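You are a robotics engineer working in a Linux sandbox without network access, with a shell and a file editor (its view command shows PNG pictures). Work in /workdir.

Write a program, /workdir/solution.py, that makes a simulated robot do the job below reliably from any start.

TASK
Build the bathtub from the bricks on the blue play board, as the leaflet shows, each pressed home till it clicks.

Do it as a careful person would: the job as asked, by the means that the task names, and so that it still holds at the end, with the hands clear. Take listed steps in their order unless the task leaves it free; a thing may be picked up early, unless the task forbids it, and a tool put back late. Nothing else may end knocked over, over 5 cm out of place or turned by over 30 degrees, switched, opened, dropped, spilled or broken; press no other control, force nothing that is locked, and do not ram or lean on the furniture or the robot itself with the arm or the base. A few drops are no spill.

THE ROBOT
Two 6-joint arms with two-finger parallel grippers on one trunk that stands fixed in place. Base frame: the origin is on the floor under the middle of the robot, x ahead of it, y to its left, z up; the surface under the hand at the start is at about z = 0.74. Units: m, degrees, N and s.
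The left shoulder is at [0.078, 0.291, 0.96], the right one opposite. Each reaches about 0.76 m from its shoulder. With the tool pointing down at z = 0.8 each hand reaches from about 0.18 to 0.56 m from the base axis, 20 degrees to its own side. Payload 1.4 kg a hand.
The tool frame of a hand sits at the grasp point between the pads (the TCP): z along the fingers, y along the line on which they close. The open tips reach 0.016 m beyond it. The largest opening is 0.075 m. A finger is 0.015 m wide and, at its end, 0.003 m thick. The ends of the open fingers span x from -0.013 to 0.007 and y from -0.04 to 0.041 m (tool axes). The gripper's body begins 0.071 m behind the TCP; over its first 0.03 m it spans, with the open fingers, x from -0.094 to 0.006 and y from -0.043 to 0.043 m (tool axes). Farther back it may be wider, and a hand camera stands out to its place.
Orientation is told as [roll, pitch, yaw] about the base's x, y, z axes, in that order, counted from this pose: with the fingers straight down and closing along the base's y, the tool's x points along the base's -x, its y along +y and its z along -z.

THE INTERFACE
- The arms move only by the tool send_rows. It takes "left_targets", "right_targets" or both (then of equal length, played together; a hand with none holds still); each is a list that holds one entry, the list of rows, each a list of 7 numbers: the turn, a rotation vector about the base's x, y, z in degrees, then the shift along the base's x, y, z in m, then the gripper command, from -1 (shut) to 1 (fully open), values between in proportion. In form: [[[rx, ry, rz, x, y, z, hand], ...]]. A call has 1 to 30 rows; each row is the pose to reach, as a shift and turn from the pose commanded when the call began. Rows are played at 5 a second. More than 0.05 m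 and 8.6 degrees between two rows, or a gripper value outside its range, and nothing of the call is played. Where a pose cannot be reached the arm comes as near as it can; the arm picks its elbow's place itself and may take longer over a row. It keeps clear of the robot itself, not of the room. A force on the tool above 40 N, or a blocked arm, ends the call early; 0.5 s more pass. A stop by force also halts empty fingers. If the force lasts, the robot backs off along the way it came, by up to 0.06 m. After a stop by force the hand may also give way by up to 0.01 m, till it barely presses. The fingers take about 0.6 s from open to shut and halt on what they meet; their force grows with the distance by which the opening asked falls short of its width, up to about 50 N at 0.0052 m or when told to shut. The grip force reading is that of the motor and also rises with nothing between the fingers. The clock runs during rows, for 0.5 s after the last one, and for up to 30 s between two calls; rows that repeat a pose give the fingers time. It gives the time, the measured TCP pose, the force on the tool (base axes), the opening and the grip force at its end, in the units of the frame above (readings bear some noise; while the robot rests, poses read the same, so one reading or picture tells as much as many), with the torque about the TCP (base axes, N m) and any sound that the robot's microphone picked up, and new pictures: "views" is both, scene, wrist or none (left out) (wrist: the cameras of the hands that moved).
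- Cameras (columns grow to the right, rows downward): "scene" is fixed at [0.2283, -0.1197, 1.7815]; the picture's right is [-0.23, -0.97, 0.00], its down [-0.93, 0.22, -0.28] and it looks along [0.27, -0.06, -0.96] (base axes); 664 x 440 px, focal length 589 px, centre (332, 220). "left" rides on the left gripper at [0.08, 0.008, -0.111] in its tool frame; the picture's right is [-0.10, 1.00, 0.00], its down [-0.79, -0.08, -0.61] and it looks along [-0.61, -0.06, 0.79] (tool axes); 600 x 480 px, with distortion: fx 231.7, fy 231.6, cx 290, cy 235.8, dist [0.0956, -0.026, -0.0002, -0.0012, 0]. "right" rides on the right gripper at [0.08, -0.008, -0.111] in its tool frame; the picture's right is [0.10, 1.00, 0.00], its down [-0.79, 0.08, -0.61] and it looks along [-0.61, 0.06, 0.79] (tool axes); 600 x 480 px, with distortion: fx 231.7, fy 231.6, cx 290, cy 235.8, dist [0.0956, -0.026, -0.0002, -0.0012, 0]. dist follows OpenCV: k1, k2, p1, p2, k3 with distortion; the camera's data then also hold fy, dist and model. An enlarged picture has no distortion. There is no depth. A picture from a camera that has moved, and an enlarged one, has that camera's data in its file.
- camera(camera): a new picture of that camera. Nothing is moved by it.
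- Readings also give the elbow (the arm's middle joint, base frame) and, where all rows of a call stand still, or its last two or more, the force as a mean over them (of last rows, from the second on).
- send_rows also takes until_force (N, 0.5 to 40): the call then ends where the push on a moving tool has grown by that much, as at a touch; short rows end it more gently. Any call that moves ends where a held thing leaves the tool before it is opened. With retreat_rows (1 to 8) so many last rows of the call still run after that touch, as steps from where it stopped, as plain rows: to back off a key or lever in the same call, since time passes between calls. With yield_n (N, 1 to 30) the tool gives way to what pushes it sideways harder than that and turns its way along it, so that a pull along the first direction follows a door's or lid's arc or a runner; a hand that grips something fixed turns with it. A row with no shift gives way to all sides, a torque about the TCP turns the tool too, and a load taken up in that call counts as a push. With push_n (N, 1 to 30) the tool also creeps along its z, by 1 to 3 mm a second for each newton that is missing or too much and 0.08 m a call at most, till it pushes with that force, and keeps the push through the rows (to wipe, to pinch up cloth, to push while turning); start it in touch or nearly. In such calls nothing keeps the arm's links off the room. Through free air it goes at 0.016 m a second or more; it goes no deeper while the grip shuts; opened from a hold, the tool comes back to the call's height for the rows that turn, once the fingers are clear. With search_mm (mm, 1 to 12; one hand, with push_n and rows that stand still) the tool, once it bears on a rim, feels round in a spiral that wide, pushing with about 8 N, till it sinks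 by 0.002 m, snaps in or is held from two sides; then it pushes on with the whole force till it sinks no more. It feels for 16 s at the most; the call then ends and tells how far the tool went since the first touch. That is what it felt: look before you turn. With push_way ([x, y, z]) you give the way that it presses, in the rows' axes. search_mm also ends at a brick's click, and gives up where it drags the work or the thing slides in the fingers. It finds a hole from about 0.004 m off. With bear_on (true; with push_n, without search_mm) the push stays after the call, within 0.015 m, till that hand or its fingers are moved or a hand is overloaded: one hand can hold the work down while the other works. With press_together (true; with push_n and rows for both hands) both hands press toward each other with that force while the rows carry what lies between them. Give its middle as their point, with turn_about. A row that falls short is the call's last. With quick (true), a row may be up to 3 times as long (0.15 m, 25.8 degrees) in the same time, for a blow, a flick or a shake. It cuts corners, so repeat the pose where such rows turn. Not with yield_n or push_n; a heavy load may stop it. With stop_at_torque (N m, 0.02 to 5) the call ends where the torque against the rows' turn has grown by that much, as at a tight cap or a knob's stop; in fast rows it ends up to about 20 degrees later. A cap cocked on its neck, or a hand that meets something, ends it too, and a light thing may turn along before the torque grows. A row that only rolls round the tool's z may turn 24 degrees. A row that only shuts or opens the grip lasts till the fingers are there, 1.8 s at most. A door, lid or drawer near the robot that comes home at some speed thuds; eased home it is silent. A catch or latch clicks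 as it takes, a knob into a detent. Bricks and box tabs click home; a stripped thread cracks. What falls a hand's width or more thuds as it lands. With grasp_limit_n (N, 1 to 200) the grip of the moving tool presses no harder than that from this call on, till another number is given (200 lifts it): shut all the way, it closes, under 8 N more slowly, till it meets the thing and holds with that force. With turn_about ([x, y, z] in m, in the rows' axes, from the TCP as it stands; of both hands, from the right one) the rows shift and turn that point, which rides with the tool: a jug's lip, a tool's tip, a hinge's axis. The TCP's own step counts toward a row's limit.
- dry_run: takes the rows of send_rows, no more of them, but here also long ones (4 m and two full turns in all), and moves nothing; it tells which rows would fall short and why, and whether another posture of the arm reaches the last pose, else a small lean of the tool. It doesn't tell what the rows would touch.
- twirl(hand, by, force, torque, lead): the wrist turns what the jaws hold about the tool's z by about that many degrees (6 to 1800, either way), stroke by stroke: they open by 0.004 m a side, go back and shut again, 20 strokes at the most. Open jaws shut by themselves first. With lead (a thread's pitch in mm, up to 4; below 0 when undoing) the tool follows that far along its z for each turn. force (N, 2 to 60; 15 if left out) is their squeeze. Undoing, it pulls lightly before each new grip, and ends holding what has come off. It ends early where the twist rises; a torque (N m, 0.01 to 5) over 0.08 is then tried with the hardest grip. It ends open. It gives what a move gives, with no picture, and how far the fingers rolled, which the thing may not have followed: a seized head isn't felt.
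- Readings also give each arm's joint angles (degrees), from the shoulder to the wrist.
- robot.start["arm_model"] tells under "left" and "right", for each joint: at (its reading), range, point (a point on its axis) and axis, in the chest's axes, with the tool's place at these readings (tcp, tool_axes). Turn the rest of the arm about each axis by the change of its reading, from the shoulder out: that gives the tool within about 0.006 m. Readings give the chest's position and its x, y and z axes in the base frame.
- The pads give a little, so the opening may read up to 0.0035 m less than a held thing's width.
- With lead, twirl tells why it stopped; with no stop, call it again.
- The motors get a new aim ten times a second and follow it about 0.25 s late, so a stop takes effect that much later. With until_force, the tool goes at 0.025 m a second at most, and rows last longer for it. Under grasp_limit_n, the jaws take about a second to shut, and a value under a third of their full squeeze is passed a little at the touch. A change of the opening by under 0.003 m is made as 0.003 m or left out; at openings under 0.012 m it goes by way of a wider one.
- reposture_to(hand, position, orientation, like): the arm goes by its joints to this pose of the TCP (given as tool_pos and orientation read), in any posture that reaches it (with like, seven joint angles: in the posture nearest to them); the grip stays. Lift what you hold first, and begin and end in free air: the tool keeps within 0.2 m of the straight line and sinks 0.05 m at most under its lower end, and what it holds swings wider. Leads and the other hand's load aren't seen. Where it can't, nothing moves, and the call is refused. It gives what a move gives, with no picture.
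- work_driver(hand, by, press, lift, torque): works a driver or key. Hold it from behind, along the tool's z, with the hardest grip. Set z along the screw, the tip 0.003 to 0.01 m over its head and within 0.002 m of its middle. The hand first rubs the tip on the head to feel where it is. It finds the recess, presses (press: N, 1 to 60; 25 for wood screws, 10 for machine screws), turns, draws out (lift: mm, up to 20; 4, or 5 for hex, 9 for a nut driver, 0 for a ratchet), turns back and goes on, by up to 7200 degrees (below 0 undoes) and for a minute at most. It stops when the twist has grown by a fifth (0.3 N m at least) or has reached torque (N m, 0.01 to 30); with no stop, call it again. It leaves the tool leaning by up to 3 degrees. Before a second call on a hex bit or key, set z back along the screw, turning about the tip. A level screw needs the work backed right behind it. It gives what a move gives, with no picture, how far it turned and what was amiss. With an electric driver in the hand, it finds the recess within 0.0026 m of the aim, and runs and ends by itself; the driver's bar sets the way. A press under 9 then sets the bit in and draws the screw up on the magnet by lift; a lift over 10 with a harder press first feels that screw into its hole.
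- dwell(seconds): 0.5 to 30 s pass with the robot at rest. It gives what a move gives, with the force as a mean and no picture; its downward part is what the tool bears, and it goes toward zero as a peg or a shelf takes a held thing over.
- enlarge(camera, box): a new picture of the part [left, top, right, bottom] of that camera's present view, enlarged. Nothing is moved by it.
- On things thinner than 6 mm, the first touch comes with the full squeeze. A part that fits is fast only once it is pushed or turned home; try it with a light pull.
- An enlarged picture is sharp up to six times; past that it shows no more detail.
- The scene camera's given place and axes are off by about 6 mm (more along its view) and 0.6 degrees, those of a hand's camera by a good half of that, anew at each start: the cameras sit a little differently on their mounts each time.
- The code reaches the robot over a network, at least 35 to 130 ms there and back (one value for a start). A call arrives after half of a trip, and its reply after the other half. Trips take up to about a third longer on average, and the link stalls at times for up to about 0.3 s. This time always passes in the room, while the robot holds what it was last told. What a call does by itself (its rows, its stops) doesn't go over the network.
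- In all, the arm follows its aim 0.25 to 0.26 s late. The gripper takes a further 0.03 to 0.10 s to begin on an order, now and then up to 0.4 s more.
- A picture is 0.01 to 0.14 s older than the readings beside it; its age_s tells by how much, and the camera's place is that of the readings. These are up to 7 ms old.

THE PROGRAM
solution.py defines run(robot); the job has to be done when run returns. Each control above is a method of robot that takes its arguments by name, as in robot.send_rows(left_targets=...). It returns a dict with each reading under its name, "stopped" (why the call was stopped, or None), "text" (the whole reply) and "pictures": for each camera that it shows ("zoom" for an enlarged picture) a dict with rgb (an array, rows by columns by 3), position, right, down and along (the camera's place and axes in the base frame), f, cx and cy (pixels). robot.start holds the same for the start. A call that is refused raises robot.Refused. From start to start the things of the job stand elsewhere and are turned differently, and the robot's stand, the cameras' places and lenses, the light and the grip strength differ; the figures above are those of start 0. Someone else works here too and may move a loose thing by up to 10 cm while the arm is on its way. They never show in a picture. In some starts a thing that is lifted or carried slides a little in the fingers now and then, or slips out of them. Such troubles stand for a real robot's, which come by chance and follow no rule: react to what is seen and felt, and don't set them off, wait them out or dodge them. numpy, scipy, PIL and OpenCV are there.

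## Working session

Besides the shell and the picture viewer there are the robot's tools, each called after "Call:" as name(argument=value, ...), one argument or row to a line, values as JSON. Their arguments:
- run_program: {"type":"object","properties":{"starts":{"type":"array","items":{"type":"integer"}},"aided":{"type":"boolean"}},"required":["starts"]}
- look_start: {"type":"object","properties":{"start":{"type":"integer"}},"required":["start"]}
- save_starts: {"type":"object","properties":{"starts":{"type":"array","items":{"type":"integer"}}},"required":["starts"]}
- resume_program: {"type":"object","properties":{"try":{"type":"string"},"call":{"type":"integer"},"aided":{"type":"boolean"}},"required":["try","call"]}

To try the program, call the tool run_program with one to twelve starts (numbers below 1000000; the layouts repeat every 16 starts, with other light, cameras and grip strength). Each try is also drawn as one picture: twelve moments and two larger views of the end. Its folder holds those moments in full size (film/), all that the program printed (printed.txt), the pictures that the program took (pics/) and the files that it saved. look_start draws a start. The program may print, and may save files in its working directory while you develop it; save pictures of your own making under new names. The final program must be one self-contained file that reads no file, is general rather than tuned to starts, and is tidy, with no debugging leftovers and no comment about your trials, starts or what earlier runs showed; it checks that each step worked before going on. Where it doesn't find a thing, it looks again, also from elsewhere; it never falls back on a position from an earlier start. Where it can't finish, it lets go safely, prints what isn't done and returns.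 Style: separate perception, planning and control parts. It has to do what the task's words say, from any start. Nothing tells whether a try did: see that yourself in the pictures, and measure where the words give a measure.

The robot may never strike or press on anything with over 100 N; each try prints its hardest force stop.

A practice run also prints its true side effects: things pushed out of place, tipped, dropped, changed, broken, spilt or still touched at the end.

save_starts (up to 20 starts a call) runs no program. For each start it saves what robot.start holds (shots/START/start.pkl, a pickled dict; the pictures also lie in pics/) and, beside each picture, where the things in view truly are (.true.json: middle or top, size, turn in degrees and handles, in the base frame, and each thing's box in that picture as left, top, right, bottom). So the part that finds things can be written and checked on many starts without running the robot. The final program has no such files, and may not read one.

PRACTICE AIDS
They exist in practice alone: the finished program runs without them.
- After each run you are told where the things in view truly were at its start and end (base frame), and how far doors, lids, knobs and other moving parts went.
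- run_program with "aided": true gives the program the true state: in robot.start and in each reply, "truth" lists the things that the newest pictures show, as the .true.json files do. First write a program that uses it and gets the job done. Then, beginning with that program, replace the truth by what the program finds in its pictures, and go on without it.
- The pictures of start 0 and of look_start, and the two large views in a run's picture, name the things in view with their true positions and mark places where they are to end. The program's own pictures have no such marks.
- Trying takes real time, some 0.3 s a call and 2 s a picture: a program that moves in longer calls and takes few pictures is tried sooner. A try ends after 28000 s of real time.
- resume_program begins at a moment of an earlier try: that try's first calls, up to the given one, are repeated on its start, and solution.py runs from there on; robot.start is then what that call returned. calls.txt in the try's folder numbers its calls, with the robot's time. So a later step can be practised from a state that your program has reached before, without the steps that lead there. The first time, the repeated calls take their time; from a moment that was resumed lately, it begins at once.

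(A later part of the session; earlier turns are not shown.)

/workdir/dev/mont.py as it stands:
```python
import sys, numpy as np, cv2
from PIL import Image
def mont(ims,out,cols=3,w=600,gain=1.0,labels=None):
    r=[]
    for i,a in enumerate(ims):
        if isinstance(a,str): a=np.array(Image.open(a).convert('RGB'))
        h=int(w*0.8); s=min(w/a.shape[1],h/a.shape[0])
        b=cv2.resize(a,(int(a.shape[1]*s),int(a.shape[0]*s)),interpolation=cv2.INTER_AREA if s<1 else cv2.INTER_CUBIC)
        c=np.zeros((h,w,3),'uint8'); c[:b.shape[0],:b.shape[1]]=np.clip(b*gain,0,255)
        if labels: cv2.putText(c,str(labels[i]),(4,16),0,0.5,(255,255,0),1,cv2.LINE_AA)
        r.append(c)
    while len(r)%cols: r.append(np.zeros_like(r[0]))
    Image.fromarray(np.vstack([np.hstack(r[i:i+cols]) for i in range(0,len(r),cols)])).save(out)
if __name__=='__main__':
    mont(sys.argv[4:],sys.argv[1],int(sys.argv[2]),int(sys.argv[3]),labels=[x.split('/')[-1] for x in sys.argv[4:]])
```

```bash
cd /workdir; cat dev/g2_kin.py dev/x_tail.py dev/util.py; cat /tmp/v.py
```

```text
POINTING_DOWN = np.diag([-1.0, 1.0, -1.0])


class Kinematics:
    """Joint angles to tool pose and back, for an arm whose joints 2 to 4 are parallel."""

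    def __init__(self, model, chest):
        used = [i for i, (low, high) in enumerate(model["range"]) if high > low]
        self.rest, self.limits = np.array(model["at"])[used], np.array(model["range"])[used]
        self.points = 1000 * np.array(model["point"])[used] + chest
        self.axes = unit(np.array(model["axis"])[used])
        self.tool = pose(Rotation.from_matrix(np.array(model["tool_axes"]).T).as_matrix(),
                         1000 * np.array(model["tcp"]) + chest)
        self.foot = self.points[0, :2]
        self.wrist = self.points[4] + self.axes[4] * ((self.points[5] - self.points[4]) @ self.axes[4])
        self.outward = np.cross(self.axes[1], Z)

    def forward(self, angles):
        result = np.eye(4)
        for point, axis, angle in zip(self.points, self.axes, angles - self.rest):
            rotation = turn(axis * angle)
            result = result @ pose(rotation, point - rotation @ point)
        return result @ self.tool

    def _flat(self, v):
        return complex(v @ self.outward, -v[2])

    @staticmethod
    def _swing(axis, a, b):
        return np.degrees(np.arctan2(axis @ np.cross(a, b), a @ b - (a @ axis) * (b @ axis)))

    def solve(self, tool):
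        """Joint angles with the elbow up, and the arm's reserve of length (below 0: out of reach)."""
        motion = tool @ inverse(self.tool)
        wrist = apply(motion, self.wrist) - self.points[0]
        pan = wrap(heading(wrist) - heading(self.wrist - self.points[0]))
        back = turn(-pan * Z)
        rotation, wrist = back @ motion[:3, :3], back @ wrist + self.points[0]
        bend, lean, roll = self.axes[1], self.axes[4], self.axes[5]
        aim = rotation @ roll
        side = np.sign(bend @ np.cross(lean, roll))
        fifth = side * np.degrees(np.arcsin(np.clip(aim @ bend, -1, 1)) - np.arcsin(roll @ bend))
        pitch = self._swing(bend, turn(lean * fifth) @ roll, aim)
        sixth = self._swing(roll, lean, (turn(bend * pitch) @ turn(lean * fifth)).T @ rotation @ lean)
        upper, lower = self._flat(self.points[2] - self.points[1]), self._flat(self.points[3] - self.points[2])
        span = self._flat(wrist - turn(bend * pitch) @ (self.wrist - self.points[3]) - self.points[1])
        cosine = (abs(span) ** 2 - abs(upper) ** 2 - abs(lower) ** 2) / (2 * abs(upper) * abs(lower))
        third = np.arccos(np.clip(cosine, -1, 1)) - np.angle(lower / upper)
        second, third = np.degrees([np.angle(span / (upper + lower * np.exp(1j * third))), third])
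        angles = self.rest + [pan * self.axes[0, 2], second, third, pitch - second - third, fifth, sixth]
        angles[3:] = wrap(angles[3:])
        return angles, abs(upper) + abs(lower) - abs(span)

    def margin(self, tool):
        """How far the pose is from the arm's limits, in degrees or, for its length, millimetres."""
        angles, reserve = self.solve(tool)
        return min(reserve, (angles - self.limits[:, 0]).min(), (self.limits[:, 1] - angles).min())


def read_pose(reply, side):
    rotation = Rotation.from_euler("xyz", reply[side + "_orientation"], degrees=True).as_matrix()
    return pose(rotation @ POINTING_DOWN, 1000 * np.array(reply[side + "_tool_pos"]))

class A0:
    def __init__(s,robot,side):
        s.robot,s.side,s.r=robot,side,robot.start
        s.K=Kinematics(robot.start['arm_model'][side],1000*np.array(robot.start['chest position'])) if 'arm_model' in robot.start else None
        s.cmd=s.T; s.g=1.
    @property
    def T(s): return read_pose(s.r,s.side)
    @property
    def q(s): return s.K.solve(s.T)[0]
    @property
    def F(s): return np.array(s.r[s.side+'_ft_force'])
    def play(s,poses,g=None,**kw):
        s.g=s.g if g is None else g
        rows=[]
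        for p in poses:
            d=difference(p,s.cmd); rows.append([*map(float,d[3:]),*map(float,d[:3]/1000),float(s.g)])
        s.r=s.robot.send_rows(**{s.side+'_targets':[rows]},**kw); s.cmd=poses[-1]; return s.r
    def go(s,T,g=None,step=35,astep=7,hold=0,**kw):
        d=difference(T,s.cmd); n=int(max(1,np.ceil(norm(d[:3])/step),np.ceil(norm(d[3:])/astep)))
        return s.play([blend(s.cmd,T,k/n) for k in range(1,n+1)]+[T]*hold,g,**kw)
np.set_printoptions(suppress=True,linewidth=200,precision=2)
import pickle,os
def dump(name,pic,fits=()):
    img=pic.rgb.copy(); img[pic.blocked>0]//=2
    for f in fits:
        px=pic.project(apply(f.place,f.rows[:,:3]))
        for p,s in zip(px,f.support): cv2.circle(img,tuple((p*16).round().astype(int)),10,(255,255,0) if s>.4 else (255,0,0),-1,cv2.LINE_AA,4)
    cv2.imwrite(name+'.jpg',img[...,::-1])
class A1(A0):
    def __init__(s,robot,side):
        s.robot,s.side,s.r=robot,side,robot.start; s.cmd=s.T if side+'_tool_pos' in s.r else None; s.g=1.; s.n=0
        if side in robot.start['pictures'] and robot.start.get('time')==0:
            s.K=Kinematics(robot.start['arm_model'][side],1000*np.array(robot.start['chest position']))
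            s.raw=robot.start['pictures'][side]; s.tool=inverse(Picture(s.raw).camera)@s.T; s.E=np.zeros(6)
    def save(s,name): pickle.dump({k:v for k,v in s.__dict__.items() if k!='robot' and k!='K'}|{'K':s.K.__dict__},open(name,'wb'))
    def load(s,name):
        d=pickle.load(open(name,'rb')); s.K=Kinematics.__new__(Kinematics); s.K.__dict__=d.pop('K'); s.__dict__.update(d)
    @property
    def w(s): return 1000*s.r[s.side+'_gripper_width']
    @property
    def true(s): return nudged(s.T,s.E)
    @property
    def cam(s): return s.true@inverse(s.tool)
    def look(s,centre,half):
        c=np.array(centre,float); u=s.raw['f']*c[:2]/c[2]+[s.raw['cx'],s.raw['cy']]; h=max(50,half/c[2]*s.raw['f'])
        pic=Picture(s.robot.enlarge(camera=s.side,box=[int(u[0]-h),int(u[1]-h*.8),int(u[0]+h),int(u[1]+h*.8)])['pictures']['zoom'])
        return pic
    def calib(s):
        shots=[]
        for g in (-.4,1):
            s.play([s.cmd]*2,g); shots.append((s.look(apply(s.tool,[0,0,-5]),65),s.w))
        sc,t=locate_fingers(shots,s.tool); print('fingers',round(sc,2),difference(t,s.tool)); s.tool=t
    def say(s,tag):
        print(tag,'t',s.r['time'],'T-cmd',difference(s.T,s.cmd),'p',s.T[:3,3],'F',s.F,'w',round(s.w,1),s.r[s.side+'_grip_force'],s.r['stopped'],{k:v for k,v in s.r.items() if not k.startswith(('left_','right_','chest','right j','left j')) and k not in('text','time','pictures','stopped','truth')})
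def find(pic,M,P,reach,prior=None,screens=(),n=3):
    rows=visible_edges(pic,M,P,screens)
    tb=slide(pic,rows,P,reach,2,np.where(rows[:,6]==0,2.,1.))
    return max([refine(pic,M,moved_in_view(pic,M,P,sh),(8,6,4,4,3,3,2,2),screens,prior) for v,sh in peaks(tb,n,2)],key=lambda f:f.score)
def truth(robot,name,near=None):
    c=[x for x in robot.start['truth'] if x['name'].startswith(name)]
    g=min(c,key=lambda x:norm(np.array(x['centre'][:2])*1000-near)) if near is not None else c[0]
    return pose(turn(Z*g['yaw']),[g['centre'][0]*1000,g['centre'][1]*1000,747])
def near_yaw(P,yaw,period=180): return P@spin(Z,round((yaw-heading(P[:3,0]))/period)*period)
DOWN=pose(POINTING_DOWN)
import pickle,time
class Rec:
    def __init__(s,robot): s.robot=robot; s.start=robot.start; s.log=[('start',{},robot.start)]; s.Refused=robot.Refused
    def __getattr__(s,n):
        def f(**kw):
            r=getattr(s.robot,n)(**kw); s.log.append((n,kw,r)); return r
        return f
    def save(s): pickle.dump(s.log,open('log.pkl','wb'))
import builtins
_out=open('out.txt','a',buffering=1)
def print(*a): builtins.print(*a,file=_out)
class Ex:
    def __init__(s,robot,src,kind):
        s.a=A1(robot,'right'); s.a.load(src+'/a.pkl'); s.B,s.H,s.goal=pickle.load(open(src+'/s.pkl','rb'))
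        s.G=inverse(s.B)@s.goal
        s.MB=Model([(Kind('g',10,6,PLATE),pose())]); s.MY=Model([(kind,pose())],1.5,16); s.n=0; s.B0=s.B
    def see(s):
        a=s.a; pic=a.look(apply(a.tool,[0,0,20]),70); mask_gripper(pic,a.tool,a.w)
        f=find(pic,s.MB,inverse(a.cam)@s.B,20,screens=[(s.MY,a.tool@s.H)])
        mask_gripper(pic,a.tool,a.w,False); P=a.tool@s.H
        g=find(pic,s.MY,P,20,belief(P,a.tool[:3,:3],(5,2,5),(2,5,2))); s.H=inverse(a.tool)@g.place
        a.E=difference(s.B@inverse(f.place)@a.tool,a.T)
        s.err=difference(a.true@s.H,s.goal)
        print('   err',s.err,'held',difference(s.H,inverse(DOWN)),'E',a.E,'%.2f %.2f'%(f.score,g.score)); dump(f'q{s.n}',pic,[f,g]); s.n+=1
import pickle,sys,glob,os
sys.path.insert(0,'/workdir/dev')
from mont import mont
def load(*names):
    src=''.join(open(f'/workdir/dev/{n}.py').read() for n in names)
    import types
    m=types.ModuleType('lib'); sys.modules['lib']=m
    exec(compile(src,'lib','exec'),m.__dict__); return m
import cv2,numpy as np
def draw(pic,rows,place,sup=None,img=None,s=1,col=(255,255,0)):
    img=cv2.resize(pic.rgb,None,fx=s,fy=s,interpolation=cv2.INTER_CUBIC) if img is None else img
    px=(pic.project(rows[:,:3]@place[:3,:3].T+place[:3,3])+.5)*s-.5
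    for i,p in enumerate(px):
        if abs(p).max()>1e4: continue
        c=col if sup is None or sup[i]>.4 else (255,0,0)
        cv2.circle(img,tuple((p*16).round().astype(int)),10,c,-1,cv2.LINE_AA,4)
    return img
def use(g,*names):
    L=load(*names); g.update({k:v for k,v in L.__dict__.items() if not k.startswith('__')}); return L
np.set_printoptions(suppress=True,linewidth=200,precision=2)
import json
from PIL import Image
def rawpic(p):
    p=p[:-4] if p.endswith('.png') else p
    d=json.load(open(p+'.json')); d['rgb']=np.array(Image.open(p+'.png').convert('RGB')); return d
import sys; sys.path.insert(0,'/workdir/dev')
from util import *
use(globals(),'g0_geom','g1_vision','g2_kin')
def top(view,scale=2.0):
    cam=view['T']@inverse(view['tool']); c=cam[:3,3]; h=c[2]-765; f=scale*h
    x0,x1,y0,y1=360,700,c[1]-200,c[1]+200
    W,H=int((y1-y0)*scale),int((x1-x0)*scale)
    Kv=np.array([[f,0,(y1-c[1])*scale],[0,f,(x1-c[0])*scale],[0,0,1]]); Rv=np.array([[0,-1,0],[-1,0,0],[0,0,-1.]]).T
    out=np.zeros((H,W,3),np.uint8)
    for t in view['tiles']:
        p=Picture(t); K=np.array([[p.f,0,p.centre[0]],[0,p.f,p.centre[1]],[0,0,1]])
        Hm=Kv@Rv.T@cam[:3,:3]@np.linalg.inv(K)
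        w=cv2.warpPerspective(p.rgb,Hm,(W,H),flags=cv2.INTER_CUBIC,borderMode=cv2.BORDER_REPLICATE); m=cv2.warpPerspective(np.ones(p.rgb.shape[:2],np.uint8),Hm,(W,H),flags=cv2.INTER_NEAREST)
        out[m>0]=w[m>0]
    return out
def rings(im,s=2.0):
    L=np.log(cv2.GaussianBlur(im.astype(np.float32),(0,0),.8)+14)
    gx,gy=cv2.Sobel(L,cv2.CV_32F,1,0,scale=1/8),cv2.Sobel(L,cv2.CV_32F,0,1,scale=1/8)
    xx,yy,xy=[v.mean(2) for v in (gx*gx,gy*gy,gx*gy)]; n=xx+yy+.02**2
    A,B=(xx-yy)/n,2*xy/n; g=np.sqrt(n); ax,ay=gx.mean(2)/g,gy.mean(2)/g
    y,x=np.mgrid[-13:14,-13:14]; r=np.hypot(x,y)/s; a=np.arctan2(y,x)
    def ring(R): k=np.exp(-.5*((r-R)/.35)**2); return (k/k.sum())
    f=lambda I,k:cv2.filter2D(I,-1,k.astype(np.float32))
    hole=f(ax,ring(2.9)*np.cos(a))+f(ay,ring(2.9)*np.sin(a))
    rim=f(A,ring(4.63)*np.cos(2*a))+f(B,ring(4.63)*np.sin(2*a))
    return hole,rim
rows=[]
for st,i in ((5,1),(8,2),(3,0),(13,4),(14,1),(7,3)):
    d=pickle.load(open(f'runs/022_start{st}/survey.pkl','rb'))
    im=top(d['views'][i]); h,r=rings(im); sc=.7*h+.3*r
    ys,xs=np.nonzero((sc>=cv2.dilate(sc,np.ones((11,11))))&(sc>.3))
    im=im.copy()
    for x,y in zip(xs,ys): cv2.putText(im,'%d'%(100*sc[y,x]),(x-9,y+4),0,.4,(255,255,0) if sc[y,x]>.45 else (255,0,0),1)
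    rows.append(im)
cv2.imwrite('pics/t.png',np.vstack([np.hstack(rows[:3]),np.hstack(rows[3:])])[...,::-1])
```

View /workdir/pics/t.png

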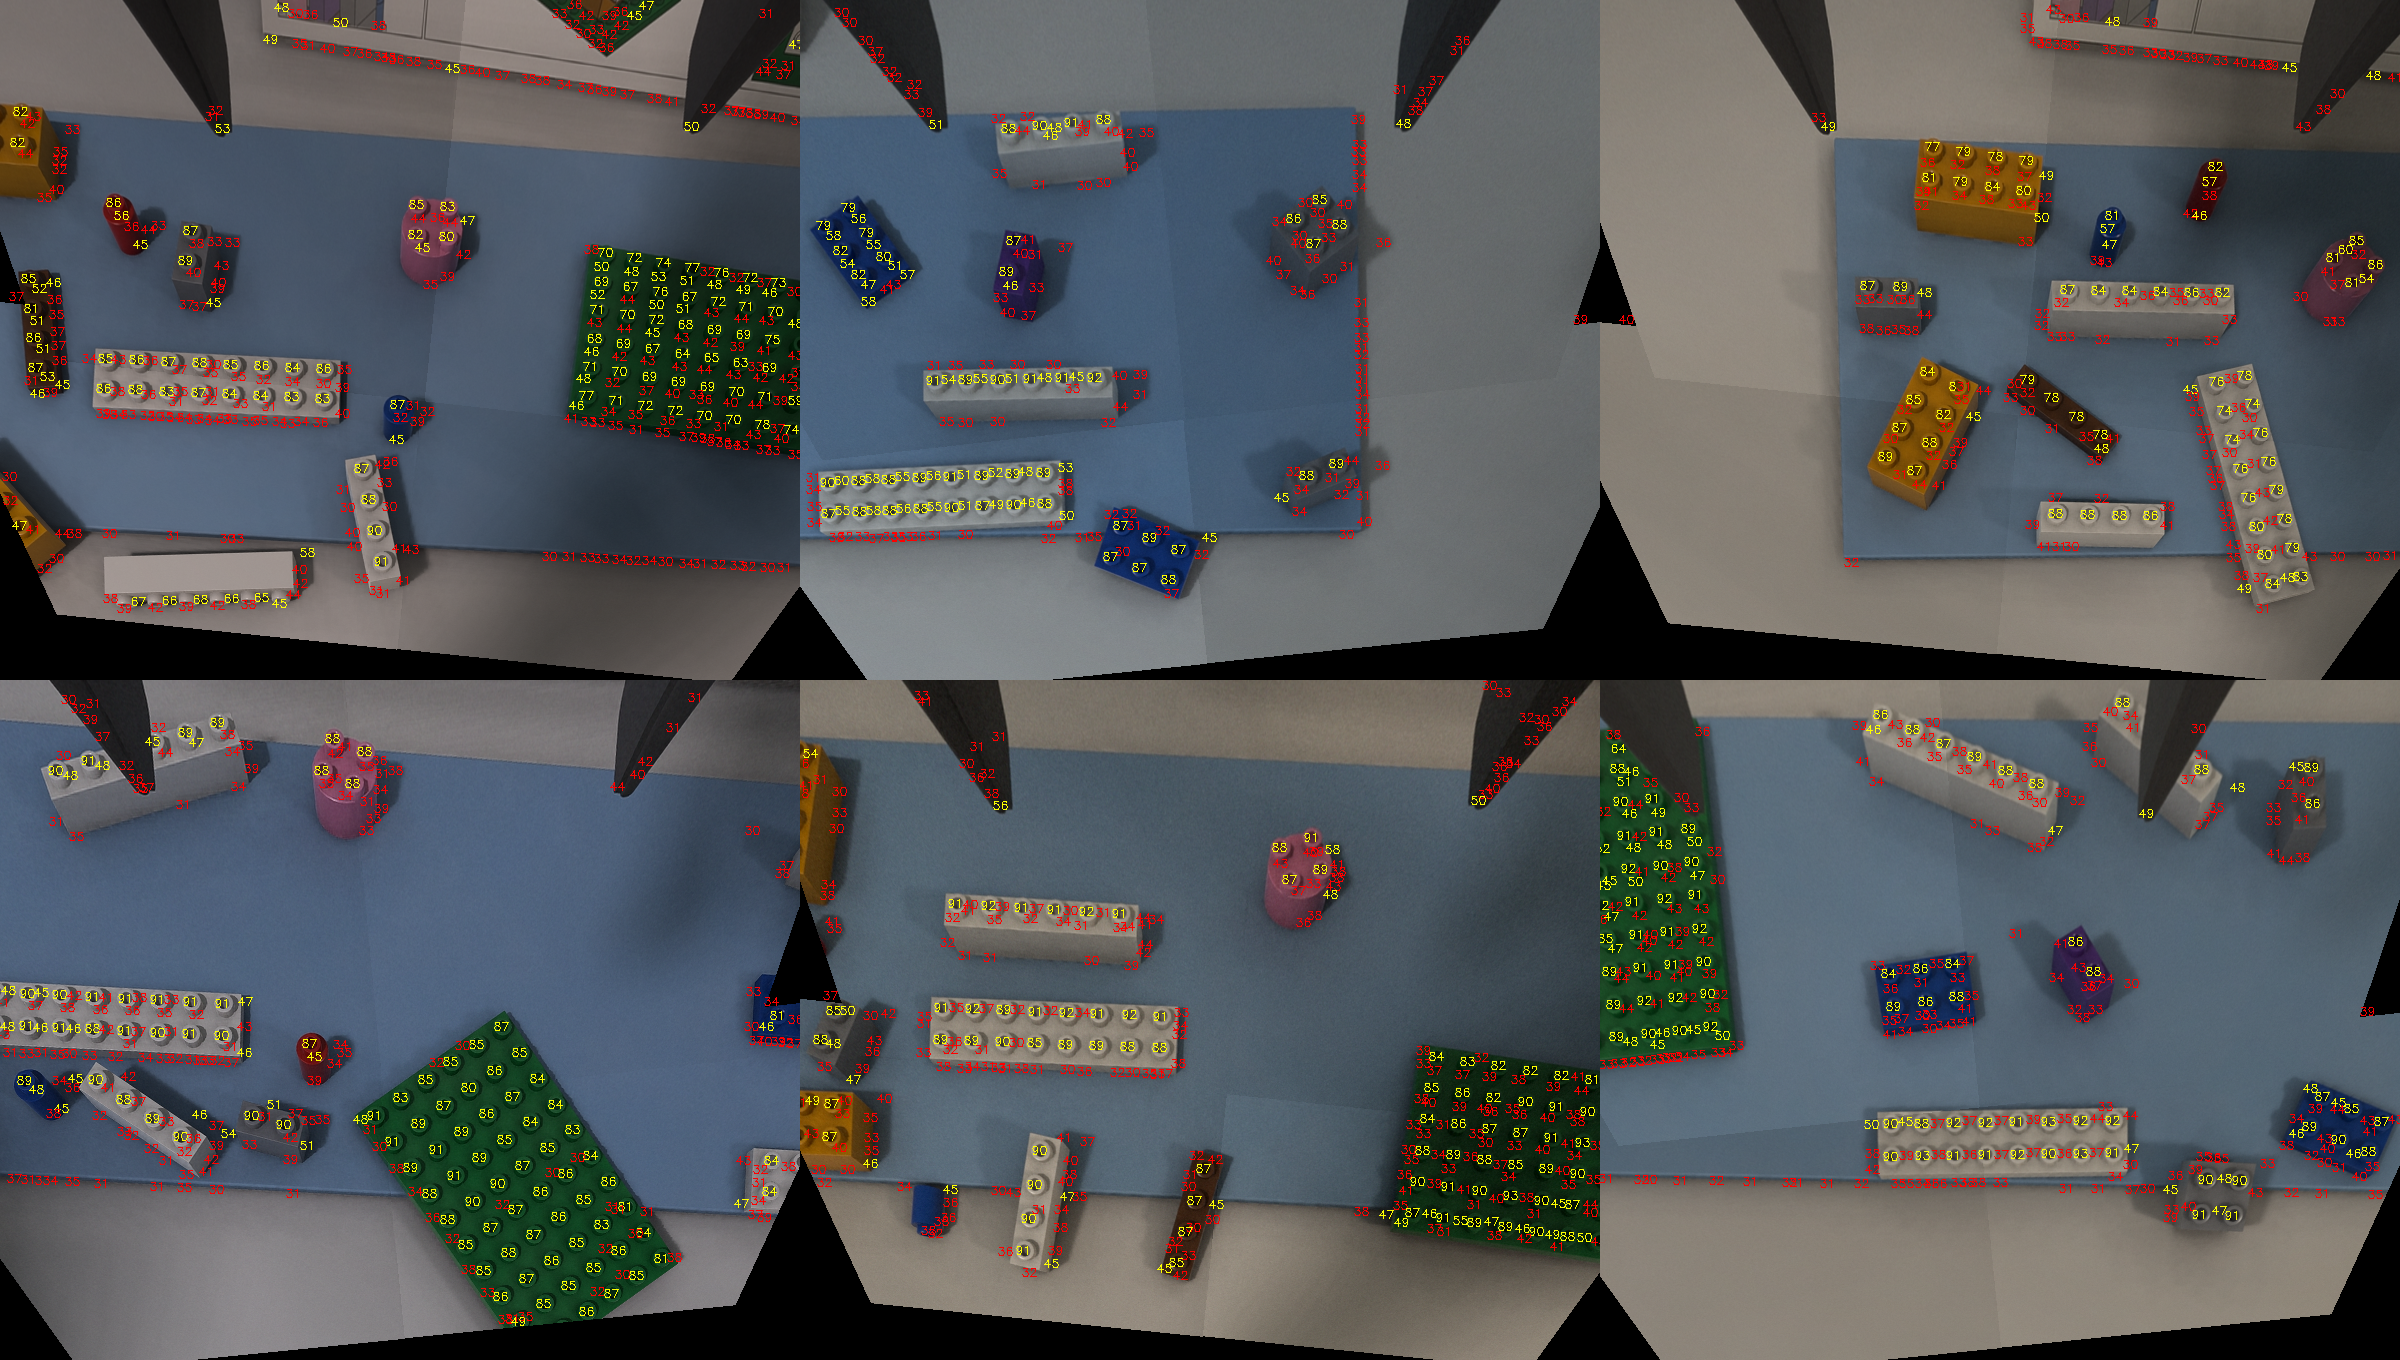

